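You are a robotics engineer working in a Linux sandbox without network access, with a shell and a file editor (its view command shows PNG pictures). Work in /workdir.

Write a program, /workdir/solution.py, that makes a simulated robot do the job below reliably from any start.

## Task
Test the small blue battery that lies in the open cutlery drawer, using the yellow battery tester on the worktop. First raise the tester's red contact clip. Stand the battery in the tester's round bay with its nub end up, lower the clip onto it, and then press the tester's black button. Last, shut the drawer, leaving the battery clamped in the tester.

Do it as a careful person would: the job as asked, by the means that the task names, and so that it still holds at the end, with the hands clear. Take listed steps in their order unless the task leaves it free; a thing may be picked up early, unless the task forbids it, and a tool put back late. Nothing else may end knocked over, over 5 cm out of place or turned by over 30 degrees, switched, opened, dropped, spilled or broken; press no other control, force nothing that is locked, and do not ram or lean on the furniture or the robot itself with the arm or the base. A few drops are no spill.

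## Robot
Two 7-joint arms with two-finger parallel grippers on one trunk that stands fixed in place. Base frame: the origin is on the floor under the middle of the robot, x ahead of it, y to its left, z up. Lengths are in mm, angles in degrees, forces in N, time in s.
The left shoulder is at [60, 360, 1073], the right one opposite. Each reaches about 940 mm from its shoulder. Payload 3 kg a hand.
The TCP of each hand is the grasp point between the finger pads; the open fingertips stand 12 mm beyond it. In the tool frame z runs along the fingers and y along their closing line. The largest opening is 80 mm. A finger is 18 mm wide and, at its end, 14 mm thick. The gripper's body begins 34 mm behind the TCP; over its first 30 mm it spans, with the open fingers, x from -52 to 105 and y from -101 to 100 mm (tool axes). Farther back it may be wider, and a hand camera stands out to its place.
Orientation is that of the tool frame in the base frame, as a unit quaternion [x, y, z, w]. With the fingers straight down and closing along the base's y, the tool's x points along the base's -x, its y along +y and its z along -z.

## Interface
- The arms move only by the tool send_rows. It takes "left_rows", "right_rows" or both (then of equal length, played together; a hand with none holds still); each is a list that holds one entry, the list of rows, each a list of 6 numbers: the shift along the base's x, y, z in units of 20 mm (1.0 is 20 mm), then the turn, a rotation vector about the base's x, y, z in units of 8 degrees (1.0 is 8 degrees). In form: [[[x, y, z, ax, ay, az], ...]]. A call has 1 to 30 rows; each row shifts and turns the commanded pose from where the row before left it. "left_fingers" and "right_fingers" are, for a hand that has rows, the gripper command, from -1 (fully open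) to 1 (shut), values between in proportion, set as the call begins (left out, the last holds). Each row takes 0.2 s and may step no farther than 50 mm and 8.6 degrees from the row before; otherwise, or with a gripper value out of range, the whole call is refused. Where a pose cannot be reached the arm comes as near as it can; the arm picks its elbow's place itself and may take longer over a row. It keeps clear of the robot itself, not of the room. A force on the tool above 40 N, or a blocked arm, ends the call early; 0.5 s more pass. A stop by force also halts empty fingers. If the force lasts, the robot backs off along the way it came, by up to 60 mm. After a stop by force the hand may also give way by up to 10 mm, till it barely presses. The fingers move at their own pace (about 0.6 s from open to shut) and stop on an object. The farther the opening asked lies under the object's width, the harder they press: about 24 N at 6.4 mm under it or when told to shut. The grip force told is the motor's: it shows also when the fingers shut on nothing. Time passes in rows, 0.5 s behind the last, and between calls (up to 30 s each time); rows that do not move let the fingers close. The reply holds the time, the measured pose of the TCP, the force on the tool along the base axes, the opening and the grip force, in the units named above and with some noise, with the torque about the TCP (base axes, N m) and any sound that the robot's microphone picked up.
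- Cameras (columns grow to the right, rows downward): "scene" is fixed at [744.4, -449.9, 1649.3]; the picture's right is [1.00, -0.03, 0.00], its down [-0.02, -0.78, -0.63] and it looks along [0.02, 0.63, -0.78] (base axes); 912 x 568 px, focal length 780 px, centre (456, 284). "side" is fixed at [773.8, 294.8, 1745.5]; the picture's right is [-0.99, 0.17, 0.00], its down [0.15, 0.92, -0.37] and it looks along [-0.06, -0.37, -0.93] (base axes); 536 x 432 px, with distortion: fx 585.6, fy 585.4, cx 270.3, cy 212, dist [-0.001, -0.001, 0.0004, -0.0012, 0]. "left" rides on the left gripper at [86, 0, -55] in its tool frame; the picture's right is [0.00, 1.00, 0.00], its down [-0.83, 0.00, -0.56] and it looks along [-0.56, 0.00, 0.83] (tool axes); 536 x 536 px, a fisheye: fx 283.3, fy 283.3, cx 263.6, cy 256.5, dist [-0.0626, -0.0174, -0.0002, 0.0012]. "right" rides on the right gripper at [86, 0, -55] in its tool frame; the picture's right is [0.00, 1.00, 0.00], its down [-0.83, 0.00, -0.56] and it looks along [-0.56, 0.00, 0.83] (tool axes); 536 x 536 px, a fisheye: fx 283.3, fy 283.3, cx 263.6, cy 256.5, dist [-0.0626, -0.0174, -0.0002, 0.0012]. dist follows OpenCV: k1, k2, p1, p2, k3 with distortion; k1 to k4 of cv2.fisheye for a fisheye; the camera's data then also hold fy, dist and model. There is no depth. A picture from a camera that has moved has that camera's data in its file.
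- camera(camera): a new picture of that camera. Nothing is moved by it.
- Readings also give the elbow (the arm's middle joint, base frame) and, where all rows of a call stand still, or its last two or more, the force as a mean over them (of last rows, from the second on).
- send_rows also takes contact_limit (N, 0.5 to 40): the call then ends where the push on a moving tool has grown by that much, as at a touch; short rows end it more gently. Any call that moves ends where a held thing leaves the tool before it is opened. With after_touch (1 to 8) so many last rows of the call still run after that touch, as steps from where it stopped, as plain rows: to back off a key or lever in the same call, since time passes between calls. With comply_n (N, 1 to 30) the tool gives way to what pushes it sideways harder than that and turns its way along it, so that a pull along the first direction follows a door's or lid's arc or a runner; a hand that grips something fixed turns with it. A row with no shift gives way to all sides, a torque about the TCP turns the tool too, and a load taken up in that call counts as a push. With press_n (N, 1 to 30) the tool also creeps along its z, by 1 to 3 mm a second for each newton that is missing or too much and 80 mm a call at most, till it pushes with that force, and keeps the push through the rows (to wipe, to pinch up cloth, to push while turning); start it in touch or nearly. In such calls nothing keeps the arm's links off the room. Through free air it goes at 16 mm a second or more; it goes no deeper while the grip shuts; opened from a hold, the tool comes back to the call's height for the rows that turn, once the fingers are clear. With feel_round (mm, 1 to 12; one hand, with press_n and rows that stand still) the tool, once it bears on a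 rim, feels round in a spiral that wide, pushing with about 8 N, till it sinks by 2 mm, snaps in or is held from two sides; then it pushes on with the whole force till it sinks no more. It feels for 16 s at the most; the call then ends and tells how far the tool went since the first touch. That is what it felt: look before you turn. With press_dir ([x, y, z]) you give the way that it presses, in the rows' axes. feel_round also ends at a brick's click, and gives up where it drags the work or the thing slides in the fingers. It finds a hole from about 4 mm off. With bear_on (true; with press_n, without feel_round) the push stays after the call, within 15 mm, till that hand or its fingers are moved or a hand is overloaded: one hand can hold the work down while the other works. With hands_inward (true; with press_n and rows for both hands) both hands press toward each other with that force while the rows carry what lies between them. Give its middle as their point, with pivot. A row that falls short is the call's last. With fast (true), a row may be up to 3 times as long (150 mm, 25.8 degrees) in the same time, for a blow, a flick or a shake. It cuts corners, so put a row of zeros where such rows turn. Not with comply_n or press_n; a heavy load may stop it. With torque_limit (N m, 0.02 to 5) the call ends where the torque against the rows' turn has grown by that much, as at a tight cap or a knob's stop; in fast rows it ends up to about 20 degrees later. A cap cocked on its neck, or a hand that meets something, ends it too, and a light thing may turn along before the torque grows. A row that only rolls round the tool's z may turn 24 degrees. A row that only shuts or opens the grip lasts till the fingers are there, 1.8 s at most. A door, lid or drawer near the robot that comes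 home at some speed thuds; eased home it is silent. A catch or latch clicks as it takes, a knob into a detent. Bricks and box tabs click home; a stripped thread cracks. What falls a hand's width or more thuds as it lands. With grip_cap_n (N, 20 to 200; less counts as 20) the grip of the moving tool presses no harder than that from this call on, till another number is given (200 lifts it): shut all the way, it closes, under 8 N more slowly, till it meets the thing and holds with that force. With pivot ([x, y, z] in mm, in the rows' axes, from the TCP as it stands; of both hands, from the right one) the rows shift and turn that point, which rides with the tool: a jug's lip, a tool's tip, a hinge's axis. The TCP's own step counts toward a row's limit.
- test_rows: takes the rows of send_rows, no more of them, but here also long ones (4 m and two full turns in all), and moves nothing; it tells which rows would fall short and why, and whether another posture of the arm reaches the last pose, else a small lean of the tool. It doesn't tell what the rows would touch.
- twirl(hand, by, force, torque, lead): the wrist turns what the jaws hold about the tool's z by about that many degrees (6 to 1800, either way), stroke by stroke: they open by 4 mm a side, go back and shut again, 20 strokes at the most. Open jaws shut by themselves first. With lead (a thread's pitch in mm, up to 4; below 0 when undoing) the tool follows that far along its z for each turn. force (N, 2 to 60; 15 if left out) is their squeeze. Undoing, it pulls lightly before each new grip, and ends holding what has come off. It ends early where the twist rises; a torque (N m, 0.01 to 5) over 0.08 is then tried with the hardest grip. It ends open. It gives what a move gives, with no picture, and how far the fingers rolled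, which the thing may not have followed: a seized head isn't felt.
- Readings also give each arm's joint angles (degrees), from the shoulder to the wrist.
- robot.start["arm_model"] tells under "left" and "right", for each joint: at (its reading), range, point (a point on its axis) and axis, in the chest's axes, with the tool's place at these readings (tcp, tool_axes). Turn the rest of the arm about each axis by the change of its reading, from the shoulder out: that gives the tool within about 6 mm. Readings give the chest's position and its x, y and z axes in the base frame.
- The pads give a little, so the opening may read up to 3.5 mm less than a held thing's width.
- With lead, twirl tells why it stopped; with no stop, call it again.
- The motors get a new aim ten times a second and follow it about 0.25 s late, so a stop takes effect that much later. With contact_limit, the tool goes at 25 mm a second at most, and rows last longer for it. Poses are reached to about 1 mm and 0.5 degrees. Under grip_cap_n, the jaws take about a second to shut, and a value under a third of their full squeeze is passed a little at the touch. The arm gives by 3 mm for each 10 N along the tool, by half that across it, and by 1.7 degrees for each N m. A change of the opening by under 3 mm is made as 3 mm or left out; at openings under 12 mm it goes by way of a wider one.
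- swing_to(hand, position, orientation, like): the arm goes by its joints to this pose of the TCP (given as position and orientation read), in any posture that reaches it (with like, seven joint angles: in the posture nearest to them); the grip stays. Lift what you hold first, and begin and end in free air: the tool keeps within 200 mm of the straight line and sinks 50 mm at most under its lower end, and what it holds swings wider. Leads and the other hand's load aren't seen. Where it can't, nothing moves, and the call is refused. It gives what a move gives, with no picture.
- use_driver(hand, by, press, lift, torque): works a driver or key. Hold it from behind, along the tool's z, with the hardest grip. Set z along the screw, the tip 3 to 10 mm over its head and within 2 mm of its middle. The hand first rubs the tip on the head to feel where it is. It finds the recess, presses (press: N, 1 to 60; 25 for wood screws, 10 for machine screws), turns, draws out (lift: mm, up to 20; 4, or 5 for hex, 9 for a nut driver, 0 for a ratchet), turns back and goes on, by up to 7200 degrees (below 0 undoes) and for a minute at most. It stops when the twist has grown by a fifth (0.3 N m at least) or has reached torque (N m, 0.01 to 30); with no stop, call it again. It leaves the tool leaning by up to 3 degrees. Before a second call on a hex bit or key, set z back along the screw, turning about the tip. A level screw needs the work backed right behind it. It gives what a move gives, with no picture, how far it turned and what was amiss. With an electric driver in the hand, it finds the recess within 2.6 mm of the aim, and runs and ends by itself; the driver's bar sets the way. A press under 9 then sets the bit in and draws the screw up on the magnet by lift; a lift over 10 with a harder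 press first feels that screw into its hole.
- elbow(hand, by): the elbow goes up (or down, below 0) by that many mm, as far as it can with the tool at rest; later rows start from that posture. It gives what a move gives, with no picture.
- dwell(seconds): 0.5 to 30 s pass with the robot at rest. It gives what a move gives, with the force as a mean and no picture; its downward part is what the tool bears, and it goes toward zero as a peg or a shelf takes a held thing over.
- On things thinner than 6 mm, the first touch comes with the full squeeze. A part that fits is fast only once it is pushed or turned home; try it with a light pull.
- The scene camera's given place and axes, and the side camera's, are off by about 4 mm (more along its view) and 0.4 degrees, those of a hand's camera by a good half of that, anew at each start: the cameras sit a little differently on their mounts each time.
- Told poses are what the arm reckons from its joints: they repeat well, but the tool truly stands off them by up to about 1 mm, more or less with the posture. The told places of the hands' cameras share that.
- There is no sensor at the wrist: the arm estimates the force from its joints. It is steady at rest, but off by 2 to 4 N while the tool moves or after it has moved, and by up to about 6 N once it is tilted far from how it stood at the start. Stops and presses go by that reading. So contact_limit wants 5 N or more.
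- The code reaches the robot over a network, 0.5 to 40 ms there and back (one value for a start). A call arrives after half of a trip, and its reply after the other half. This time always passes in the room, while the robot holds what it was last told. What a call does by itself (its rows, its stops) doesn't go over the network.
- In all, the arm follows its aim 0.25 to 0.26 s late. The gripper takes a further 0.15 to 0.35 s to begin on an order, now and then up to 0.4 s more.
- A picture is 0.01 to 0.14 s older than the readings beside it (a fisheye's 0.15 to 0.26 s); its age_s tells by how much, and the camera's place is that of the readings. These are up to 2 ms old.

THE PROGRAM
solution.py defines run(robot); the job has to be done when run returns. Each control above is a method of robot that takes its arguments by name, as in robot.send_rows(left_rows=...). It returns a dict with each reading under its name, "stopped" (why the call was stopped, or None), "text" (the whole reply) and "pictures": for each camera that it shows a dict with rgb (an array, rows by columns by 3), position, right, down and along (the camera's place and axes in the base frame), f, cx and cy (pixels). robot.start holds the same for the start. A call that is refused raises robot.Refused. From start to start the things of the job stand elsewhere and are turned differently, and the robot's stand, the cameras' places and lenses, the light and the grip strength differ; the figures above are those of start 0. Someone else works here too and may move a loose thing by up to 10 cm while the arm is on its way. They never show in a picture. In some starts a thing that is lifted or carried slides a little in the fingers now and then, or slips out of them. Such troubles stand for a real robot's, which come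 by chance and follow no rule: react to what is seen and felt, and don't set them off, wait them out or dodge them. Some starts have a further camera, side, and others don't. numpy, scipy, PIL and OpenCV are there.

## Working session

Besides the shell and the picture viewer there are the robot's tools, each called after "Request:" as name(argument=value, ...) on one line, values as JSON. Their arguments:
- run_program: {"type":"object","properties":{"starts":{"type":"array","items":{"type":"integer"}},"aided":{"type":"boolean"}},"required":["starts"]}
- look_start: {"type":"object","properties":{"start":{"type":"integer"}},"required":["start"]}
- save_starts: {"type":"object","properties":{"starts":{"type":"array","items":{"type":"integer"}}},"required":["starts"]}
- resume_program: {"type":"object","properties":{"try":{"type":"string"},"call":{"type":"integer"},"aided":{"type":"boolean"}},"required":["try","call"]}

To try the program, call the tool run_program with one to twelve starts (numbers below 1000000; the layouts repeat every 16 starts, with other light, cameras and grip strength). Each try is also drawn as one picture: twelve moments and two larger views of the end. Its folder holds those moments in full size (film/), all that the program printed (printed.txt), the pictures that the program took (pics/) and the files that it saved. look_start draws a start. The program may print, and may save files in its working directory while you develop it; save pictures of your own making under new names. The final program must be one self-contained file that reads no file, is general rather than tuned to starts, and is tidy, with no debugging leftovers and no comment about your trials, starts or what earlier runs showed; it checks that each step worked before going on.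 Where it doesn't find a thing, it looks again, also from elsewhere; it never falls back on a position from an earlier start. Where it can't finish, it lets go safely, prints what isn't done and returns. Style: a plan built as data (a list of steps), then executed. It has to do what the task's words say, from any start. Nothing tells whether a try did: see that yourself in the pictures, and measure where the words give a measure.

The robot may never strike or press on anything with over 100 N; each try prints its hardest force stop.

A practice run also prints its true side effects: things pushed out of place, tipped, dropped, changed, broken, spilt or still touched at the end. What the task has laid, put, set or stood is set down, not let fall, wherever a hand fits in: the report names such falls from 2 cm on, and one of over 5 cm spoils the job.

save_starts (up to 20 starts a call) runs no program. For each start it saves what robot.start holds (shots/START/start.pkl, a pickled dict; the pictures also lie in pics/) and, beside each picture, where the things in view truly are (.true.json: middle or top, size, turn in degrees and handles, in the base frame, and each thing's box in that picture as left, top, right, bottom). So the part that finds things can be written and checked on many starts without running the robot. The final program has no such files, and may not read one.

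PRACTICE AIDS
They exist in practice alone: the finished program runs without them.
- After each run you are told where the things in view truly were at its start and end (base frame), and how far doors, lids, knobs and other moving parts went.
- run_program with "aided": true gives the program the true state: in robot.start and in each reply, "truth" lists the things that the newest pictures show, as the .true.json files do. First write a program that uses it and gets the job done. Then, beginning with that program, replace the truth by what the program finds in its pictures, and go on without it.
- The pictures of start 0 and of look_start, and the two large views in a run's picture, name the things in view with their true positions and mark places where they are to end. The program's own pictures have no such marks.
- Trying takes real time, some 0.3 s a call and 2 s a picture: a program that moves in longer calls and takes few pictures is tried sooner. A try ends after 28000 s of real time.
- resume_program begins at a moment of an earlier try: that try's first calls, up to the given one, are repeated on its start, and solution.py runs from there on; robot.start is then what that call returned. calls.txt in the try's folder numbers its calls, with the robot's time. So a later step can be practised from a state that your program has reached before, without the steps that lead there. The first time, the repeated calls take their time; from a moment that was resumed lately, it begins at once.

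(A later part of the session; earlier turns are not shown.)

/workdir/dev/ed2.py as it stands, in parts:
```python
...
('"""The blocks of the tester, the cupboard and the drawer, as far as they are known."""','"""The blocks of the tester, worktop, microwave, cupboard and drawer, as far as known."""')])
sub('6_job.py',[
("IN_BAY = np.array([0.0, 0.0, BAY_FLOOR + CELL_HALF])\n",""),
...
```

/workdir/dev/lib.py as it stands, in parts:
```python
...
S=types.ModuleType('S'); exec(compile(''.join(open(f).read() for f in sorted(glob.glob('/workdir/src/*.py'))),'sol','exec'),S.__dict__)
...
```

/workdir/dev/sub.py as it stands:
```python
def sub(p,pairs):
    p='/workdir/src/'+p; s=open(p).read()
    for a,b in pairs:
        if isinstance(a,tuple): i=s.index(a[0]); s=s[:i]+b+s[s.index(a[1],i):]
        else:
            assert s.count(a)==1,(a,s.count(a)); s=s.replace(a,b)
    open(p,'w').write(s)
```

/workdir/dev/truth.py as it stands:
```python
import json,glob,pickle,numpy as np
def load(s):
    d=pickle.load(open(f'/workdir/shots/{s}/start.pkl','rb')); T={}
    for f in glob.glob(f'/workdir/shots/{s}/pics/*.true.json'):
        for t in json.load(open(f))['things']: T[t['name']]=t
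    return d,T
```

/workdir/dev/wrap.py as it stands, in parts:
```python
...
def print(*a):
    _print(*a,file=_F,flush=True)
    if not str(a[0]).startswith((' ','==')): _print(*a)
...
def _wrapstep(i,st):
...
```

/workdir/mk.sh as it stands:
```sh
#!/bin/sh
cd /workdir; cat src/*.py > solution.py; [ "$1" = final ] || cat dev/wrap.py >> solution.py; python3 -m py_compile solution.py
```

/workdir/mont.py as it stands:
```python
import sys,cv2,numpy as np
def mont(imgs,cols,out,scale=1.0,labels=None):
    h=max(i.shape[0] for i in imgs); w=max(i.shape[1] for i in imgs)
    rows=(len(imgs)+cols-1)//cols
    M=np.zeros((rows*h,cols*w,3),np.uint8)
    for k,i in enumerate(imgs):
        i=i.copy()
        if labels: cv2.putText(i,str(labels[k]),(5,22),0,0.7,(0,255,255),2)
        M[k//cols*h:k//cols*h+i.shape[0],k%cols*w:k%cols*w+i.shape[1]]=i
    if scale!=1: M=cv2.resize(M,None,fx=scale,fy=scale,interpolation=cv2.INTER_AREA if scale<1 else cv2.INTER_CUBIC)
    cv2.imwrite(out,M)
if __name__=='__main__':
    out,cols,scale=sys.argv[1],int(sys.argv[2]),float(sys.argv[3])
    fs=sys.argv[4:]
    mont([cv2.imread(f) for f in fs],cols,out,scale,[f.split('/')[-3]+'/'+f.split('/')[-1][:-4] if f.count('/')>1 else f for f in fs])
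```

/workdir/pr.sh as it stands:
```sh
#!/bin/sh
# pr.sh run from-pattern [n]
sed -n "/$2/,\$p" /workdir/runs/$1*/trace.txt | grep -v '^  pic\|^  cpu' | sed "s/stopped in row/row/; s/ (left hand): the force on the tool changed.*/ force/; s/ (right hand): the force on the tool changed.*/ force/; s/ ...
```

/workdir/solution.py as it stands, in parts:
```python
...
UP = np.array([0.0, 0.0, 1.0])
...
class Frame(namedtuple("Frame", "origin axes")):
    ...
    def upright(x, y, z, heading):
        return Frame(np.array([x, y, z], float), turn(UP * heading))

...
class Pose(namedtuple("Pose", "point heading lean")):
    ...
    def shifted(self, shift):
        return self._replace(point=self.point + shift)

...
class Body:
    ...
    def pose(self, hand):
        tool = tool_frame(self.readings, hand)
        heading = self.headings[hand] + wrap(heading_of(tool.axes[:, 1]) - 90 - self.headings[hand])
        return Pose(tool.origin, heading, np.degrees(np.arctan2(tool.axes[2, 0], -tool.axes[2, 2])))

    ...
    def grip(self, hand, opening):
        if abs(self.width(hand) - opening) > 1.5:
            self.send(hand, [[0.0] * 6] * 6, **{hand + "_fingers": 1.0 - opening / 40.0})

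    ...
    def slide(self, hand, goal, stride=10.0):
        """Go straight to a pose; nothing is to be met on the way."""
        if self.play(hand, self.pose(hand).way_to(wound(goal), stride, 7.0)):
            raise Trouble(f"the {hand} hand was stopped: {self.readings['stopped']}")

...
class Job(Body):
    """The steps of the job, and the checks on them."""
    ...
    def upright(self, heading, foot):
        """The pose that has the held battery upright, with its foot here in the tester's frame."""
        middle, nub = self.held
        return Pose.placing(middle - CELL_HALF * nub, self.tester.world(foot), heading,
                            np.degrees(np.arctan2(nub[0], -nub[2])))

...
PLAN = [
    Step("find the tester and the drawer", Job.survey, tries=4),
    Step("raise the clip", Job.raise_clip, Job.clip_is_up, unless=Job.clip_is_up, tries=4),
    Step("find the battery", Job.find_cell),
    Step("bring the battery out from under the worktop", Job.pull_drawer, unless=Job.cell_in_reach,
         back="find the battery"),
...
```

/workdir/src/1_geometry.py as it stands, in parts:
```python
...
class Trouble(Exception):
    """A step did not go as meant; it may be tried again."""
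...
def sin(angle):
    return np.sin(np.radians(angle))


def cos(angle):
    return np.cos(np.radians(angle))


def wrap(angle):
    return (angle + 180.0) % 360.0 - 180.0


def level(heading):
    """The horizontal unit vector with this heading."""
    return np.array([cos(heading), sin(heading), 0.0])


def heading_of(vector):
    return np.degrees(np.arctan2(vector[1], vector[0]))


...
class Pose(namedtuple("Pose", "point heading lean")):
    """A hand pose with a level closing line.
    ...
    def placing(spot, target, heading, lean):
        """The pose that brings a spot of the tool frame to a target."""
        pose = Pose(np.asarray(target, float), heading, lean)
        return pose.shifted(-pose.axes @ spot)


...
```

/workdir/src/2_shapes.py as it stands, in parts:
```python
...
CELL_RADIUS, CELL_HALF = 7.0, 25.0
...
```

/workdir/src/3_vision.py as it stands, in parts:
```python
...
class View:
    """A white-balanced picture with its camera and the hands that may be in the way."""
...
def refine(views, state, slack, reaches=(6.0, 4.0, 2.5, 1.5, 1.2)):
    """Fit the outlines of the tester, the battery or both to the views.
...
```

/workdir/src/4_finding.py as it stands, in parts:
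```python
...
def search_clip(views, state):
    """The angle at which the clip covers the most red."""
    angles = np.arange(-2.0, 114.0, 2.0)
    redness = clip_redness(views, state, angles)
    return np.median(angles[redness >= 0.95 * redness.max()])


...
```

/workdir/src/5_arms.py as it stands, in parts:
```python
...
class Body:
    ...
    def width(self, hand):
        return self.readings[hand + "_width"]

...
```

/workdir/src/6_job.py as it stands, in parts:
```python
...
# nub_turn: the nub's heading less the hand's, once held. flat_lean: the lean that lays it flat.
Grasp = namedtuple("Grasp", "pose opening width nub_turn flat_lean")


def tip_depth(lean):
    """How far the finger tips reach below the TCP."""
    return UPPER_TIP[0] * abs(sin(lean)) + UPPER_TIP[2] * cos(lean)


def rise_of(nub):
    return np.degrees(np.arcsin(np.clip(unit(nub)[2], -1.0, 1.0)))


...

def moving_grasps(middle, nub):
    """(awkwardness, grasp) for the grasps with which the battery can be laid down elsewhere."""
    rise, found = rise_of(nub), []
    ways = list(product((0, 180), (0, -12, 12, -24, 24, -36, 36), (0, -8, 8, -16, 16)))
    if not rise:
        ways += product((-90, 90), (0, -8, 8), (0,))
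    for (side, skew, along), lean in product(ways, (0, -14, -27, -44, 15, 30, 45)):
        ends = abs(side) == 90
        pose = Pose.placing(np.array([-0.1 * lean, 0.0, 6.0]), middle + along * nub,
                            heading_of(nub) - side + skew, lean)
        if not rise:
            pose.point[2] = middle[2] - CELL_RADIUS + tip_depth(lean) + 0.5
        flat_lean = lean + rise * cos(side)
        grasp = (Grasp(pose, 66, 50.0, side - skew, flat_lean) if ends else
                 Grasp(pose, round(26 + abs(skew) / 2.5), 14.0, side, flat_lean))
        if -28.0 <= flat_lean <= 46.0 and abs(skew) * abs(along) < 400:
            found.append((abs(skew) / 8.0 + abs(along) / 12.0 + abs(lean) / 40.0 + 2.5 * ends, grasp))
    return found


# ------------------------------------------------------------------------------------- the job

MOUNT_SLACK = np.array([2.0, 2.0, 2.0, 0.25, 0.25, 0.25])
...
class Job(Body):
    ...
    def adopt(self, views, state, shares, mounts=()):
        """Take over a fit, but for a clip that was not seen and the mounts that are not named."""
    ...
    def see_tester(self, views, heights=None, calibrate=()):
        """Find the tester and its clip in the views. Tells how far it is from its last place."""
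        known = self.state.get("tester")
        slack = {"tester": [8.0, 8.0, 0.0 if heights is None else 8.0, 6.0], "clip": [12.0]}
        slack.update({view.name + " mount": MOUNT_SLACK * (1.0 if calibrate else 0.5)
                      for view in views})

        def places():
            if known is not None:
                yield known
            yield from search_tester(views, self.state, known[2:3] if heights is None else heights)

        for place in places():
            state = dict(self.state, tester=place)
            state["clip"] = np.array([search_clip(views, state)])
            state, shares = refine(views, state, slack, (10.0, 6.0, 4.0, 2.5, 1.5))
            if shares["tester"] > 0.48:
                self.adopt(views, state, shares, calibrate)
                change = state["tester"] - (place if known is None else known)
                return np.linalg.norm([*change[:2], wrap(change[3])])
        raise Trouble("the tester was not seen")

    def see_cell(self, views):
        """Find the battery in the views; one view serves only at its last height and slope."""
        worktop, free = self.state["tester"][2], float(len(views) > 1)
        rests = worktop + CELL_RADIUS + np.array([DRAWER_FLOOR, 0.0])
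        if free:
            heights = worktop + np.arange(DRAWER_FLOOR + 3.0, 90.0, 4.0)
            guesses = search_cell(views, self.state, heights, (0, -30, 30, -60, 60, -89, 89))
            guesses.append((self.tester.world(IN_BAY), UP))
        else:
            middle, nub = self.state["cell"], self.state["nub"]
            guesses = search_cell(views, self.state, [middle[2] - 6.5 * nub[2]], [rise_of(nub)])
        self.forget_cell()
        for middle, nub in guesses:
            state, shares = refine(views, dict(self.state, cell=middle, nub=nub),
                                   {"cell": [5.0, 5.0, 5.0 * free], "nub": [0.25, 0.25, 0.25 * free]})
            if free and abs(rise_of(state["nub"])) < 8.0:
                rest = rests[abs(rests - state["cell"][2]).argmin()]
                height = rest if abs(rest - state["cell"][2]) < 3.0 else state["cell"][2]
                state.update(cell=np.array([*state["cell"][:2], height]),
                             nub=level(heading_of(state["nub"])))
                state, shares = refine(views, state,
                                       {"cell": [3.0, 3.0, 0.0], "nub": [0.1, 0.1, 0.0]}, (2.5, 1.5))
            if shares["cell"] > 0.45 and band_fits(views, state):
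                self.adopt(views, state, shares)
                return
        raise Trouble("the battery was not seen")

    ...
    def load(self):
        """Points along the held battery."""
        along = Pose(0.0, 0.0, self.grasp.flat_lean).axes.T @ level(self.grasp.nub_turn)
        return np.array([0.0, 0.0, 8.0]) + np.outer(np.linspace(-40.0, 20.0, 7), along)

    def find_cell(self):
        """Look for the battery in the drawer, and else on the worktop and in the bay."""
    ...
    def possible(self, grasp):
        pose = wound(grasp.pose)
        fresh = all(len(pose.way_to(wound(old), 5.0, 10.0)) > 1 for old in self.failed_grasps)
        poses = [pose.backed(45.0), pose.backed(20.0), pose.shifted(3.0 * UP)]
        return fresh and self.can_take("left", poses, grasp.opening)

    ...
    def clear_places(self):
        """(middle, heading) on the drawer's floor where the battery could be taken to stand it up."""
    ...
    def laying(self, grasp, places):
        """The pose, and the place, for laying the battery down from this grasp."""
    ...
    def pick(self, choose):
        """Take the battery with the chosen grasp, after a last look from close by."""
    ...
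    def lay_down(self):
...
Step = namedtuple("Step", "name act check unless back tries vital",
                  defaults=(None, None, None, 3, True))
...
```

View /workdir/v/a.png

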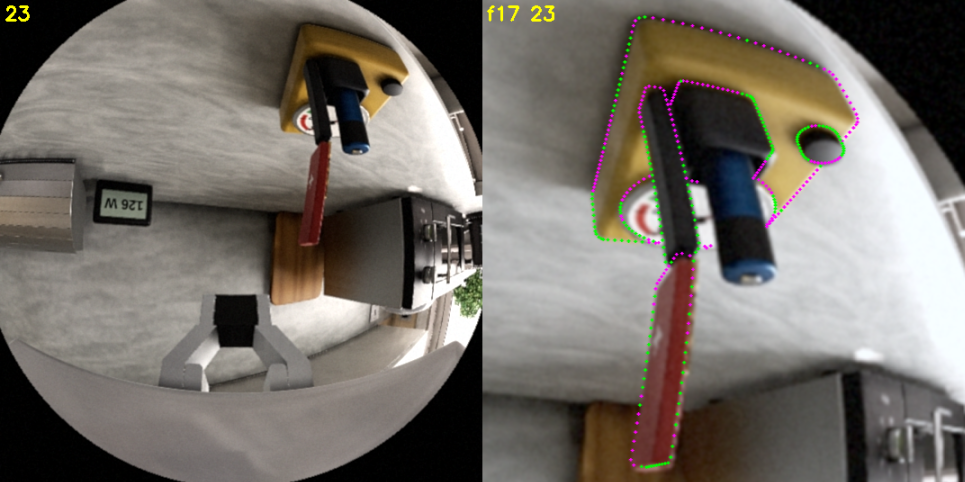

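```bash
cd /workdir/dev; cat > h2.py <<'EOF'
from lib import *
import multiprocessing as mp
def one(d):
    rng=np.random.default_rng(1); out=[]
    L=pickle.load(open(d+'/log.pkl','rb')); F=pickle.load(open(d+'/fits.pkl','rb'))
    b=[t for l in L for t in l['truth'] if t['name']=='battery tester bay'][0]; true=np.r_[b['top'][:2],910,b['yaw']+180]
    for f in F:
        if 'tester' not in f['slack'] or 'cell' in f['slack'] or f['slack']['tester'][0]==0: continue
        V=[S.View(L[i]['cam'],L[i]['pic'],L[i]['state']) for i in f['pics']]
        e=f['end']['tester']-true; out.append((np.linalg.norm([*e[:2],S.wrap(e[3])]),f['q']['tester'],0,len(V)))
        for k in range(2):
            st=dict(f['start']); r=rng.uniform(8,45); st['tester']=st['tester']+np.r_[r*S.level(rng.uniform(0,360))[:2],0,rng.choice([0,1])*rng.uniform(-40,40)]
            st['clip']=np.array([S.search_clip(V,st)])
            s2,q=S.refine(V,st,f['slack'],(10.,6,4,2.5,1.5)); e=s2['tester']-true
            out.append((np.linalg.norm([*e[:2],S.wrap(e[3])]),q['tester'],1,len(V)))
    return out
if __name__=='__main__':
    R=np.array(sum(mp.Pool(2).map(one,sorted(glob.glob('/workdir/runs/01[2-4]_*'))),[]))
    g=R[(R[:,0]<5)&(R[:,2]==0)]; print('right',len(g),np.sort(g[:,1])[:24],np.median(g[:,1]))
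    w=R[R[:,0]>=5]; w=w[np.argsort(-w[:,1])]; print('wrong',len(w)); print(w[:16].T)
EOF
python3 h2.py
```

```text
right 181 [0.44 0.44 0.44 0.44 0.46 0.46 0.47 0.47 0.47 0.48 0.5  0.54 0.56 0.58 0.59 0.59 0.6  0.6  0.61 0.61 0.61 0.61 0.63 0.63] 0.7593582887700535
wrong 289
[[6.44 7.11 9.14 5.37 8.56 6.18 5.9  5.06 5.42 7.03 7.24 6.86 5.14 5.72 6.82 9.31]
 [0.83 0.8  0.78 0.78 0.78 0.77 0.77 0.76 0.76 0.74 0.74 0.73 0.7  0.57 0.47 0.46]
 [1.   0.   0.   0.   1.   0.   0.   1.   1.   1.   0.   1.   0.   1.   1.   1.  ]
 [1.   1.   1.   4.   1.   1.   1.   1.   1.   1.   1.   1.   1.   3.   4.   4.  ]]
```

```bash
cd /workdir/dev; sed -i 's/w=R\[R\[:,0\]>=5\]/w=R[(R[:,0]>=10)|((R[:,0]>3)\&(R[:,1]<.5))]/' h2.py; python3 h2.py | tail -5
```

```text
wrong 279
[[ 4.87  6.82  4.48  9.31  5.22 10.67 17.52  7.37 11.3  13.41 18.68 14.19 11.73 16.87 20.52 14.02]
 [ 0.48  0.47  0.46  0.46  0.43  0.43  0.37  0.36  0.34  0.32  0.32  0.32  0.31  0.31  0.31  0.3 ]
 [ 1.    1.    1.    1.    1.    1.    1.    1.    1.    1.    1.    1.    1.    1.    1.    1.  ]
 [ 4.    4.    4.    4.    4.    4.    1.    1.    1.    1.    3.    3.    3.    3.    1.    4.  ]]
```

```bash
cd /workdir/dev; cat > ed3.py <<'EOF'
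from sub import sub
sub('6_job.py',[(("        for place in places():","    def see_cell("),'''        fits = []
        for place in places():
            state = dict(self.state, tester=place)
            state["clip"] = np.array([search_clip(views, state)])
            fits.append(refine(views, state, slack, (10.0, 6.0, 4.0, 2.5, 1.5)))
            if fits[-1][1]["tester"] > 0.55:
                break
        fits = [fit for fit in fits if fit[1]["tester"] > (0.45 if known is None else 0.33)]
        if not fits:
            raise Trouble("the tester was not seen")
        self.adopt(views, *max(fits, key=lambda fit: fit[1]["tester"]), calibrate)
        change = np.zeros(4) if known is None else self.state["tester"] - known
        return np.linalg.norm([*change[:2], wrap(change[3])])

''')])
EOF
python3 ed3.py; cd ..; ./mk.sh; ./pr.sh 014_start25 '== 5' 45 | cut -c1-190
```

```text
== 5 take the battery by its nub end (call 48)
 c49 t74.0 l n6 p[583.1 21.9 824.3] h85 l45 F[-1.3, -0.8, 0.0] w25.9 J[22 33 5 114 74 41 48] 
 fit 10 [13] cell [580.2 -21. 783.7] nub 85 rise 0 [err [-0.8 -1. -1.3]] {'cell': 1.0, 'band': 0.96}
 c52 t77.2 l n8 {cl 7.0} p[581.9 -5.7 798. ] h85 l45 F[-0.3, 1.9, 0.7] w25.9 J[23 38 6 110 76 39 47] 
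 c53 t79.7 l n13 {cl 6.0} p[581.5 -5.7 792.4] h85 l45 F[0.4, 0.0, 0.7] w25.9 J[23 39 6 110 76 39 47] STOP row 10 force
 c54 t80.4 l n1 p[581.5 -5.9 792.4] h85 l45 F[0.5, 0.5, 0.9] w25.9 J[23 39 6 110 76 39 47] 
 c55 t82.5 l n6 {f1.0} p[581.6 -5.6 793.2] h85 l45 F[0.1, 1.7, 1.7] w13.0 J[23 39 6 110 76 38 47] 
 c56 t83.7 l n3 p[582.7 11.8 815. ] h85 l45 F[-0.1, -0.5, 0.4] w0.0 J[22 35 5 113 74 40 48] STOP row 3 (left hand): the held thing left the tool; the commanded pose is now the 
Could not take the battery by its nub end: the left hand was stopped: row 3 (left hand): the held thing left the tool; the commanded pose is now the measured one.
== 2 find the battery (call 56)
 c57 t85.8 l n7 p[582.6 11.9 989.3] h85 l0 F[-0.2, 0.2, -0.3] w0.0 J[50 19 -18 106 7 56 114] 
 c58 t89.0 l n13 p[461. 75.4 988.9] h-1 l-1 F[1.8, -0.9, 1.5] w0.0 J[47 -4 -11 136 -1 47 36] 
 c59 t89.7 l n1 p[460.1 75.1 990. ] h0 l-3 F[1.1, 0.3, 1.3] w0.0 J[47 -4 -11 137 -4 45 38] 
 c60 t92.0 l n6 {f-1.0} p[460.2 74.8 989.8] h0 l-3 F[1.2, 0.0, 0.5] w79.9 J[47 -4 -11 137 -4 45 38] 
 c63 t94.5 l n4 p[459.8 -64.6 988.8] h0 l-3 F[0.6, 0.6, -0.3] w79.9 J[51 10 -4 118 -2 50 48] 
 fit 11 [14, 15] cell [579.5 -8.3 784.8] nub 79 rise -5 [err [-2.5 -1.3 -0.2]] {'cell': 0.84, 'band': 0.94}
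 fit 12 [14, 15] cell [580.4 -8.3 783.7] nub 83 rise 0 [err [-1.6 -1.3 -1.3]] {'cell': 0.85, 'band': 0.9}
== 5 take the battery by its nub end (call 65)
 c66 t98.2 l n6 {f0.35} p[460.5 -64.6 988.9] h0 l-3 F[0.0, 1.0, 0.2] w25.6 J[51 10 -4 118 -2 49 48] 
 c67 t101.5 l n14 p[587.1 38.6 823.8] h83 l45 F[-1.1, -1.0, 0.4] w25.6 J[25 34 -2 114 74 46 47] 
 fit 13 [16] cell [580.9 -7.7 783.7] nub 84 rise 0 [err [-1.1 -0.7 -1.3]] {'cell': 1.0, 'band': 1.0}
 c70 t105.0 l n9 {cl 7.0} p[581.8 6.7 798.1] h83 l45 F[-0.8, 1.8, 0.3] w25.6 J[28 38 -1 110 77 44 46] 
 c71 t107.3 l n13 {cl 6.0} p[583. 6.9 792.5] h84 l45 F[-1.2, 1.2, 2.1] w25.6 J[28 39 -1 110 78 43 46] STOP row 9 force
 c72 t108.1 l n1 p[583. 6.8 792.5] h84 l45 F[-1.0, 1.3, 2.0] w25.6 J[28 39 -1 110 78 43 46] 
 c73 t110.2 l n6 {f1.0} p[582.7 6. 793.6] h84 l45 F[-0.9, 0.4, 0.4] w13.0 J[28 38 -1 110 78 43 45] 
 c74 t111.3 l n3 p[584.4 24.9 814.1] h83 l45 F[-0.4, -0.5, -0.4] w13.0 J[27 35 -2 113 75 45 46] 
== 6 stand the battery in the bay (call 74)
 c75 t113.9 l n9 p[585.1 24.9 1019. ] h83 l45 F[0.3, 1.3, -1.5] w13.0 J[28 13 -5 116 59 54 69] 
 c76 t119.6 l n25 p[739.6 113. 1018.2] h-59 l-45 F[-0.6, -0.2, -1.0] w13.0 J[-9 26 30 106 46 24 -82] 
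 fit 14 [17] tester [754.2 89.6 908.7 29.8] clip 60 [err [-0.8 -0.4 -1.3 -0.2] clip 99.8] {'tester': 0.7}
 c79 t123.3 r n6 {f1.0} p[559.7 -339.5 1180.1] h0 l0 F[0.3, 0.9, 0.0] w0.0 J[7 -11 -4 115 -1 76 3] 
 c80 t126.2 r n12 p[654.4 32.9 1030.5] h30 l-48 F[-2.1, -0.4, 1.0] w0.0 J[38 21 -10 116 -39 -6 40] 
 fit 15 [18] tester [754.2 89.6 908.7 29.8] clip 100 [err [-0.8 -0.4 -1.3 -0.2] clip 99.8] rm[0.3 -2. -4. ] {'tester': 0.7, 'clip': 0.57}
 fit 16 [19, 20] tester [754.4 89.6 908.7 29.6] clip 100 [err [-0.6 -0.4 -1.3 -0.4] clip 99.8] cell [744. 106. 1004.5] nub -117 rise 89 [err [-1. 0. -0.5]] foot [-0.6 19.6 70.8] {'tester': 0
 c85 t129.7 l n7 p[749.9 96.8 1000.8] h-60 l-45 F[0.6, 1.1, -0.3] w13.0 J[-7 30 30 103 45 23 -82] 
 fit 17 [21, 22] tester [754.4 89.9 908.7 29.6] clip 101 [err [-0.6 -0.1 -1.3 -0.4] clip 99.8] cell [754.3 90.6 986. ] nub 179 rise 89 [err [-0.7 0.6 -1. ]] foot [0.6 0.4 52.3] {'tester': 0.
 c89 t131.9 l n1 p[750.3 95.9 1000.4] h-60 l-45 F[-0.6, 0.8, 1.0] w13.0 J[-6 30 29 103 44 23 -82] 
 fit 18 [23, 24] tester [754.4 89.8 908.7 29.6] clip 100 [err [-0.6 -0.2 -1.3 -0.4] clip 99.8] cell [754.4 89.6 986. ] nub -140 rise 89 [err [-0.6 0.6 -1. ]] foot [0.2 -0.2 52.3] {'tester': 
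 c93 t139.2 l n28 {cl 6.0} p[750.3 95.5 978.6] h-60 l-45 F[1.0, 0.5, 2.4] w13.0 J[-7 32 30 103 45 21 -84] STOP row 26 force
 c94 t141.1 l n6 {f0.35} p[750.3 95.5 978.7] h-60 l-45 F[0.9, 0.1, 2.0] w25.9 J[-7 32 30 103 45 21 -84] 
 c95 t142.6 l n5 p[727. 134.1 998. ] h-60 l-45 F[1.0, -2.4, -0.4] w25.9 J[-13 25 32 110 49 24 -88] 
 fit 19 [25, 26] tester [755. 90. 908.7 29.4] clip 100 [err [0. 0. -1.3 -0.6] clip 99.8] {'tester': 0.69, 'clip': 0.75}
== 7 lower the clip (call 98)
 c99 t148.0 l n7 p[727.3 135. 1180.1] h-60 l-0 F[-0.1, 1.8, 1.7] w25.9 J[11 31 12 59 -6 90 -39] 
 c100 t150.5 l n9 p[559.7 299.6 1180.8] h0 l-0 F[1.0, 0.2, 0.5] w25.9 J[2 -11 4 114 1 76 6] 
```

```bash
cd /workdir; cat > mk.sh <<'EOF'
#!/bin/sh
cd /workdir; cat src/*.py > solution.py; [ "$1" = final ] || cat dev/wrap.py $1 >> solution.py; python3 -m py_compile solution.py
EOF
cat > dev/hook_pull.py <<'EOF'

# dev: force the drawer pull, and let the battery go just over the worktop once
PLAN[3]=PLAN[3]._replace(unless=lambda j:j.drawer_pulled)
_lu=Job.line_up; _n=[0]
def _line(self,heading,aim):
    if not _n[0]:
        _n[0]=1
        import random
        r=random.Random(int(self.robot.start['left_position'][0]*10))
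        self.slide("left",self.upright(heading,[-45+r.uniform(-5,15),75+r.uniform(0,20),70]))
        p=self.pose("left"); self.slide("left",p.shifted(-55*UP)); self.slide("left",self.pose("left")._replace(lean=-25.0)); self.grip("left",30); self.slide("left",p)
        raise Trouble("dev drop")
    return _lu(self,heading,aim)
Job.line_up=_line
EOF
./mk.sh dev/hook_pull.py
```

```text
(no output)
```

Request:
run_program(starts=[24,12,10], aided=true)

```text
start 24: the program ran to its end; ended at 221 s after 147 calls; force stops 0; side effects: blue cell was dropped, not set down; picture: runs/015_start24/film.png
truly, at the start (base frame, mm): battery tester contact clip middle [703.0, 0.0, 993.0], turned to -0.0 degrees (shut 0.0, open 110.0); alkaline cell middle [514.0, 3.0, 785.0], turned 173.0 degrees; battery tester bay top [705.0, -3.0, 940.0], turned -150.0 degrees; battery tester button middle [685.0, 31.0, 939.0], slid to -0.0 (shut 0.0, open 2.0); galley top drawer middle [578.0, 59.0, 792.0], slid to 300.0 (shut 0.0, open 377.0); battery tester middle [730.0, 29.0, 948.0], turned -150.0 degrees; battery tester needle middle [756.0, 37.0, 940.0], turned to 0.0 degrees (shut 0.0, open 96.0); fork middle [522.0, 232.0, 780.0], turned -92.0 degrees; fork middle [525.0, 192.0, 780.0], turned -91.0 degrees; fork middle [517.0, 151.0, 780.0], turned -91.0 degrees; microwave timer dial middle [801.0, 467.0, 1002.0], turned to 0.0 degrees (shut 0.0, open 300.0); dessert spoon middle [533.0, -111.0, 783.0], turned -89.0 degrees
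truly, at the end (base frame, mm): battery tester contact clip middle [716.0, -23.0, 1010.0], turned to 102.8 degrees (shut 0.0, open 110.0); alkaline cell middle [644.0, 37.0, 785.0], turned -60.0 degrees; battery tester bay top [705.0, -3.0, 940.0], turned -150.0 degrees; battery tester button middle [685.0, 31.0, 939.0], slid to -0.0 (shut 0.0, open 2.0); galley top drawer middle [501.0, 59.0, 792.0], slid to 377.1 (shut 0.0, open 377.0); microwave timer dial middle [801.0, 467.0, 1002.0], turned to 0.0 degrees (shut 0.0, open 300.0); battery tester needle middle [756.0, 37.0, 940.0], turned to 0.0 degrees (shut 0.0, open 96.0); battery tester middle [730.0, 29.0, 948.0], turned -150.0 degrees; fork middle [445.0, 232.0, 780.0], turned -92.0 degrees; fork middle [448.0, 192.0, 780.0], turned -91.0 degrees; fork middle [439.0, 151.0, 780.0], turned -91.0 degrees
truly, parts that move: battery tester contact clip turns from 0 (shut) to 110 (open) degrees: -0 at the start, -0 to 102.8 on the way, 102.8 at the end; battery tester button slides from 0 (shut) to 2 (open) mm: -0 at the start, -0 to -0 on the way, -0 at the end; galley top drawer slides from 0 (shut) to 377 (open) mm: 300 at the start, 300 to 377.2 on the way, 377.1 at the end; battery tester needle turns from 0 (shut) to 96 (open) degrees: 0 at the start, 0 to 0 on the way, 0 at the end; microwave timer dial turns from 0 (shut) to 300 (open) degrees: 0 at the start, 0 to 0 on the way, 0 at the end; microwave power dial turns from 0 (shut) to 180 (open) degrees: 180 at the start, 180 to 180 on the way, 180 at the end; galley second drawer slides from 0 (shut) to 377 (open) mm: 0 at the start, 0 to 0 on the way, 0 at the end
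Could not stand the battery in the bay: dev drop.
Could not lay the battery handy: there is no room to take the battery.
Could not lay the battery handy: there is no room to take the battery.
Could not lay the battery handy: there is no room to take the battery.
Could not lay the battery handy: there is no room to take the battery.
Could not lay the battery handy: there is no room to take the battery.
Could not lay the battery handy: there is no room to take the battery.
Could not lay the battery handy: there is no room to take the battery.
Could not lay the battery handy: there is no room to take the battery.
Could not lay the battery handy: there is no room to take the battery.
Could not lay the battery handy: there is no room to take the battery.
Not done: lay the battery handy; stand the battery in the bay; lower the clip; press the button; shut the drawer; take the hands away.

start 12: the program ran to its end; ended at 183 s after 132 calls; force stops 0; side effects: blue cell was dropped, not set down; picture: runs/015_start12/film.png
truly, at the start (base frame, mm): battery tester contact clip middle [703.0, -13.0, 993.0], turned to -0.0 degrees (shut 0.0, open 110.0); alkaline cell middle [632.0, -38.0, 785.0], turned -117.0 degrees; battery tester bay top [705.0, -16.0, 940.0], turned -150.0 degrees; battery tester button middle [685.0, 18.0, 939.0], slid to -0.0 (shut 0.0, open 2.0); galley top drawer middle [578.0, -41.0, 792.0], slid to 300.0 (shut 0.0, open 377.0); microwave power dial middle [801.0, 367.0, 1094.0], turned to 180.0 degrees (shut 0.0, open 180.0); dessert spoon middle [533.0, -211.0, 783.0], turned -89.0 degrees; battery tester middle [730.0, 16.0, 948.0], turned -150.0 degrees; battery tester needle middle [756.0, 24.0, 940.0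], turned to 0.0 degrees (shut 0.0, open 96.0); microwave timer dial middle [801.0, 367.0, 1002.0], turned to 0.0 degrees (shut 0.0, open 300.0); dessert spoon middle [517.0, -158.0, 783.0], turned -89.0 degrees
truly, at the end (base frame, mm): battery tester contact clip middle [716.0, -36.0, 1010.0], turned to 100.4 degrees (shut 0.0, open 110.0); alkaline cell middle [642.0, 14.0, 785.0], turned -59.0 degrees; battery tester bay top [705.0, -16.0, 940.0], turned -150.0 degrees; battery tester button middle [685.0, 17.0, 939.0], slid to -0.0 (shut 0.0, open 2.0); galley top drawer middle [501.0, -41.0, 792.0], slid to 377.2 (shut 0.0, open 377.0); microwave timer dial middle [801.0, 367.0, 1002.0], turned to 0.0 degrees (shut 0.0, open 300.0); microwave door middle [783.0, 583.0, 1044.0], turned to 0.0 degrees (shut 0.0, open 100.0); battery tester needle middle [756.0, 24.0, 940.0], turned to 0.0 degrees (shut 0.0, open 96.0); battery tester middle [730.0, 16.0, 948.0], turned -150.0 degrees; dessert spoon middle [456.0, -211.0, 783.0], turned -89.0 degrees; fork middle [444.0, 132.0, 780.0], turned -92.0 degrees
truly, parts that move: battery tester contact clip turns from 0 (shut) to 110 (open) degrees: -0 at the start, -0 to 100.4 on the way, 100.4 at the end; battery tester button slides from 0 (shut) to 2 (open) mm: -0 at the start, -0 to -0 on the way, -0 at the end; galley top drawer slides from 0 (shut) to 377 (open) mm: 300 at the start, 300 to 377.2 on the way, 377.2 at the end; microwave power dial turns from 0 (shut) to 180 (open) degrees: 180 at the start, 180 to 180 on the way, 180 at the end; battery tester needle turns from 0 (shut) to 96 (open) degrees: 0 at the start, 0 to 0 on the way, 0 at the end; microwave timer dial turns from 0 (shut) to 300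 (open) degrees: 0 at the start, 0 to 0 on the way, 0 at the end; galley second drawer slides from 0 (shut) to 377 (open) mm: 0 at the start, 0 to 0 on the way, 0 at the end; galley third drawer slides from 0 (shut) to 377 (open) mm: 0 at the start, 0 to 0 on the way, 0 at the end
Could not stand the battery in the bay: dev drop.
Could not lay the battery handy: there is no room to take the battery.
Could not lay the battery handy: there is no room to take the battery.
Could not lay the battery handy: there is no room to take the battery.
Could not lay the battery handy: there is no room to take the battery.
Could not lay the battery handy: there is no room to take the battery.
Could not lay the battery handy: there is no room to take the battery.
Could not lay the battery handy: there is no room to take the battery.
Could not lay the battery handy: there is no room to take the battery.
Could not lay the battery handy: there is no room to take the battery.
Could not lay the battery handy: there is no room to take the battery.
Not done: lay the battery handy; stand the battery in the bay; lower the clip; press the button; shut the drawer; take the hands away.

start 10: the program ran to its end; ended at 261 s after 155 calls; force stops 0; side effects: blue cell on the floor; blue cell was dropped, not set down; picture: runs/015_start10/film.png
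truly, at the start (base frame, mm): battery tester contact clip middle [853.0, 116.0, 993.0], turned to -0.0 degrees (shut 0.0, open 110.0); alkaline cell middle [792.0, 74.0, 785.0], turned -34.0 degrees; battery tester bay top [855.0, 113.0, 940.0], turned -150.0 degrees; battery tester button middle [835.0, 147.0, 939.0], slid to -0.0 (shut 0.0, open 2.0); galley top drawer middle [728.0, -41.0, 792.0], slid to 300.0 (shut 0.0, open 377.0); dessert spoon middle [667.0, -158.0, 783.0], turned -89.0 degrees; dessert spoon middle [683.0, -211.0, 783.0], turned -89.0 degrees
truly, at the end (base frame, mm): battery tester contact clip middle [866.0, 94.0, 1010.0], turned to 99.4 degrees (shut 0.0, open 110.0); alkaline cell middle [780.0, 382.0, 7.0], turned 93.0 degrees; battery tester bay top [855.0, 112.0, 940.0], turned -150.0 degrees; battery tester button middle [835.0, 146.0, 939.0], slid to -0.0 (shut 0.0, open 2.0); galley top drawer middle [651.0, -41.0, 792.0], slid to 377.2 (shut 0.0, open 377.0); microwave power dial middle [951.0, 367.0, 1094.0], turned to 180.0 degrees (shut 0.0, open 180.0); dessert spoon middle [606.0, -211.0, 783.0], turned -89.0 degrees; microwave timer dial middle [951.0, 367.0, 1002.0], turned to 0.0 degrees (shut 0.0, open 300.0); fork middle [594.0, 132.0, 780.0], turned -92.0 degrees; battery tester middle [880.0, 145.0, 948.0], turned -150.0 degrees; dessert spoon middle [590.0, -158.0, 783.0], turned -89.0 degrees; battery tester needle middle [906.0, 153.0, 940.0], turned to 0.0 degrees (shut 0.0, open 96.0); mini oven door middle [339.0, -712.0, 1071.0], turned to -0.0 degrees (shut 0.0, open 88.0)
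truly, parts that move: battery tester contact clip turns from 0 (shut) to 110 (open) degrees: -0 at the start, -0 to 99.4 on the way, 99.4 at the end; battery tester button slides from 0 (shut) to 2 (open) mm: -0 at the start, -0 to -0 on the way, -0 at the end; galley top drawer slides from 0 (shut) to 377 (open) mm: 300 at the start, 300 to 377.2 on the way, 377.2 at the end; mini oven door turns from 0 (shut) to 88 (open) degrees: -0 at the start, -0 to -0 on the way, -0 at the end; battery tester needle turns from 0 (shut) to 96 (open) degrees: 0 at the start, 0 to 0 on the way, 0 at the end; microwave timer dial turns from 0 (shut) to 300 (open) degrees: 0 at the start, 0 to 0 on the way, 0 at the end; microwave power dial turns from 0 (shut) to 180 (open) degrees: 180 at the start, 180 to 180 on the way, 180 at the end; microwave door turns from 0 (shut) to 100 (open) degrees: 0 at the start, 0 to 0 on the way, 0 at the end
Could not stand the battery in the bay: dev drop.
Could not find the battery: the battery was not found.
Could not find the battery: the battery was not found.
Could not find the battery: the battery was not found.
Not done: find the battery; stand the battery in the bay; lower the clip; press the button; shut the drawer; take the hands away.
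```

```bash
cd /workdir/dev; cat > h3.py <<'EOF'
from lib import *
for d in sorted(glob.glob('/workdir/runs/0*')):
    try: L=pickle.load(open(d+'/log.pkl','rb'))
    except Exception as e: continue
    last=None; dr=None; ev=[]
    for i,l in enumerate(L):
        T={t['name']:t for t in l['truth'] or []}
        if 'galley top drawer' in T: dr=np.array(T['galley top drawer']['centre'])
        if 'alkaline cell' in T and dr is not None:
            c=(np.array(T['alkaline cell']['centre'])-dr)[:2],T['alkaline cell']['yaw']
            if last is None: first=c
            elif np.linalg.norm(c[0]-last[0])>15 and len(ev)<1: ev.append((i,c[0].round(),round(c[1]),round(np.linalg.norm(c[0]-last[0]))))
            last=c
    t=open(d+'/trace.txt').read()
    if last: print(d[14:],first[0].round(),round(first[1]),ev,'slips',t.count('left the tool'))
EOF
python3 h3.py; python3 cov.py 1 200 | cut -c1-100 | grep -v move
```

```text
75.09572148323059
(0, array([103., 163.]), 4) -1 NONE
(10, array([92., 80.]), -111) 77 stand
(14, array([  86., -134.]), -103) -1 NONE
(10, array([ 62., 170.]), 179) -1 NONE
(2, array([ 50., -93.]), 93) 77 stand
(10, array([127., 105.]), 123) -1 NONE
(0, array([ 21., 183.]), -2) -1 NONE
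(8, array([-131., -106.]), 130) -1 NONE
(14, array([103.,  -4.]), -124) 77 stand
(12, array([90., 27.]), 117) 77 stand
(0, array([100., 139.]), 154) -1 NONE
(7, array([31., 11.]), 92) 77 stand
(14, array([158., -58.]), -130) -1 NONE
(0, array([ 82., 108.]), -163) 77 stand
(10, array([152., 104.]), 160) -1 NONE
(0, array([137.,  64.]), -77) -1 NONE
(10, array([105., 163.]), -143) -1 NONE
(14, array([111.,  19.]), -120) 77 stand
(1, array([-136.,   93.]), -76) -1 NONE
(4, array([ -96., -129.]), -82) -1 NONE
(10, array([77., 42.]), -105) 77 stand
(8, array([-138.,  -94.]), 63) -1 NONE
(14, array([ 82., -99.]), -155) -1 NONE
(0, array([ 62., 154.]), 15) -1 NONE
(12, array([141., -35.]), 130) -1 NONE
(14, array([ 103., -116.]), -143) -1 NONE
(10, array([145.,  78.]), 47) -1 NONE
(4, array([-145., -139.]), -98) -1 NONE
(7, array([93., 22.]), 178) 77 standTraceback (most recent call last):
  File "/workdir/dev/h3.py", line 14, in <module>
    t=open(d+'/trace.txt').read()
      ~~~~^^^^^^^^^^^^^^^^
FileNotFoundError: [Errno 2] No such file or directory: '/workdir/runs/002_start3/trace.txt'
```

```bash
cd /workdir/dev; sed -i "s#glob.glob('/workdir/runs/0\*')#glob.glob('/workdir/runs/01*')#" h3.py; python3 h3.py
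```

```text
010_start0 [43. 87.] -78 [] slips 0
010_start10 [ 64. 115.] -34 [] slips 0
010_start12 [54.  3.] -117 [] slips 0
011_start0 [43. 87.] -78 [(11, array([140.,  91.]), -177, 97)] slips 0
011_start10 [ 64. 115.] -34 [] slips 0
011_start12 [54.  3.] -117 [(12, array([-52., -34.]), 77, 112)] slips 0
012_start0 [43. 87.] -78 [(12, array([-48., -30.]), 87, 148)] slips 0
012_start10 [ 64. 115.] -34 [(14, array([-13., -18.]), 85, 161)] slips 0
012_start14 [ 59. -60.] -5 [(11, array([101., -11.]), -122, 65)] slips 0
012_start15 [54. 19.] 179 [(13, array([-51., -39.]), 86, 120)] slips 0
013_start17 [-127.   -4.] -106 [(12, array([-61., -29.]), 84, 71)] slips 0
013_start18 [-16. -56.] -105 [(12, array([-51., -39.]), 85, 39)] slips 0
013_start20 [-121.  -56.] -106 [(12, array([-50., -35.]), 85, 74)] slips 0
013_start21 [-41.  13.] -9 [(12, array([-54., -34.]), 85, 49)] slips 6
013_start22 [ 5. 48.] -45 [(12, array([-51., -48.]), 85, 111)] slips 0
013_start23 [  9. -27.] -151 [(18, array([108., 169.]), 89, 219)] slips 0
014_start24 [-64. -56.] 173 [(12, array([-52.,  11.]), 85, 68)] slips 0
014_start25 [-128.    0.] 6 [(13, array([-47., -29.]), 85, 86)] slips 2
014_start27 [ 5. 58.] 21 [(12, array([-51., -50.]), 84, 122)] slips 0
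014_start29 [-72. -42.] -40 [(12, array([-51., -45.]), 85, 21)] slips 0
015_start10 [ 64. 115.] -34 [(14, array([-14., -19.]), 85, 161)] slips 0
015_start12 [54.  3.] -117 [(14, array([194.,  39.]), 29, 139)] slips 0
015_start24 [-64. -56.] 173 [(14, array([ -9., -35.]), 85, 57)] slips 0
```

```bash
cd /workdir/dev; cat > ed4.py <<'EOF'
from sub import sub
sub('6_job.py',[(("def moving_grasps(","# ------------------------------------------------------------------------------------- the job"),'''def moving_grasps(middle, nub):
    """(awkwardness, grasp) for the grasps with which the battery can be laid down elsewhere.

    Taken by its sides, the battery turns square to the fingers; by its ends, it stays as it lay.
    """
    rise, found = rise_of(nub), []
    for side, skew, along, lean in product((0, 180), range(-48, 49, 12), range(-18, 19, 6), LEANS):
        if abs(skew * along) < 400 and min(LEANS) <= lean + rise * cos(side) <= max(LEANS):
            pose = low_pose(middle + along * nub, heading_of(nub) - side + skew, lean, rise)
            opening = round(12.0 + (14.0 + 18.0 * abs(sin(skew))) / cos(skew))
            found.append((abs(skew) / 8.0 + abs(along) / 10.0 + abs(lean) / 40.0,
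                          Grasp(pose, opening, 14.0, side, lean + rise * cos(side))))
    for side, skew, aside, lean in product((-90, 90), range(-24, 25, 12), (-6, 0, 6), LEANS):
        if abs(skew * aside) < 100 and not rise:
            heading = heading_of(nub) - side + skew
            pose = low_pose(middle + aside * level(heading), heading, lean, rise)
            found.append((2.5 + abs(skew) / 8.0 + abs(aside) / 3.0 + abs(lean) / 40.0,
                          Grasp(pose, 66, 50.0, side - skew, lean)))
    return found


'''),
("def rise_of(nub):",'''def low_pose(spot, heading, lean, rise):
    """The pose with a spot of the battery between the pads; if it lies flat, as low as can be."""
    pose = Pose.placing(np.array([-0.1 * lean, 0.0, 6.0]), spot, heading, lean)
    if not rise:
        pose.point[2] = spot[2] - CELL_RADIUS + tip_depth(lean) + 0.5
    return pose


def rise_of(nub):'''),
('Grasp = namedtuple("Grasp", "pose opening width nub_turn flat_lean")\n','Grasp = namedtuple("Grasp", "pose opening width nub_turn flat_lean")\nLEANS = (-44, -27, -14, 0, 15, 30, 45)\n'),
("min(LEANS) <= lean + rise * cos(side) <= max(LEANS)","-28.0 <= lean + rise * cos(side) <= 46.0"),
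("if abs(skew * aside) < 100 and not rise:","if abs(skew * aside) < 100 and lean > -28 and not rise:"),
])
EOF
python3 ed4.py; python3 cov.py 1 200 | cut -c1-100 | grep -v 'move\|stand$'
```

```text
114.602952003479
(0, array([103., 163.]), 4) -1 NONE
(10, array([127., 105.]), 123) -1 NONE
(8, array([-131., -106.]), 130) -1 NONE
(14, array([158., -58.]), -130) -1 NONE
(10, array([152., 104.]), 160) -1 NONE
(10, array([105., 163.]), -143) -1 NONE
(12, array([141., -35.]), 130) -1 NONE
(10, array([145.,  78.]), 47) -1 NONE
(4, array([-145., -139.]), -98) -1 NONE
```

```bash
cd /workdir/dev; python3 - <<'EOF'
from sub import sub
sub('6_job.py',[("LEANS = (-44, -27, -14, 0, 15, 30, 45)","LEANS = (-44, -32, -24, -12, 0, 15, 30, 45)"),("-28.0 <= lean + rise","-33.0 <= lean + rise"),("lean > -28 and","lean > -33 and")])
EOF
cat > hook_grasp.py <<'EOF'

# dev: try kinds of grasp one after the other
def _kinds(job):
    K=[(14,48,0,0),(14,-48,6,-32),(50,24,0,0),(50,-24,0,-32),(50,0,6,30),(14,0,18,-32),(14,36,-6,30),(50,12,-6,-24),(14,-48,0,45),(14,12,-18,0)]
    for w,skew,off,lean in K:
        try:
            job.find_cell()
            def choose():
                m,n=job.state['cell'],job.state['nub']; places=job.clear_places()
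                for side in ((0,180) if w==14 else (-90,90)):
                    h=heading_of(n)-side+skew
                    g=(Grasp(low_pose(m+off*n,h,lean,0),round(12+(14+18*abs(sin(skew)))/cos(skew)),14.,side,lean) if w==14 else Grasp(low_pose(m+off*level(h),h,lean,0),66,50.,side-skew,lean))
                    if job.possible(g) and job.laying(g,places): return g
            job.pick(choose); wd=job.width('left'); job.lay_down(); c=job.state['cell'],heading_of(job.state['nub'])
            job.find_cell()
            print('KIND',w,skew,off,lean,'width',wd,'laid off',job.state['cell']-c[0],round(wrap(heading_of(job.state['nub'])-c[1])))
        except Trouble as e: print('KIND',w,skew,off,lean,'trouble',e)
PLAN[1:9]=[_wrapstep(1,Step('kinds',_kinds))]
PLAN.insert(2,_wrapstep(2,Step('pull',Job.pull_drawer)))
EOF
cd ..; ./mk.sh dev/hook_grasp.py
```

```text
(no output)
```

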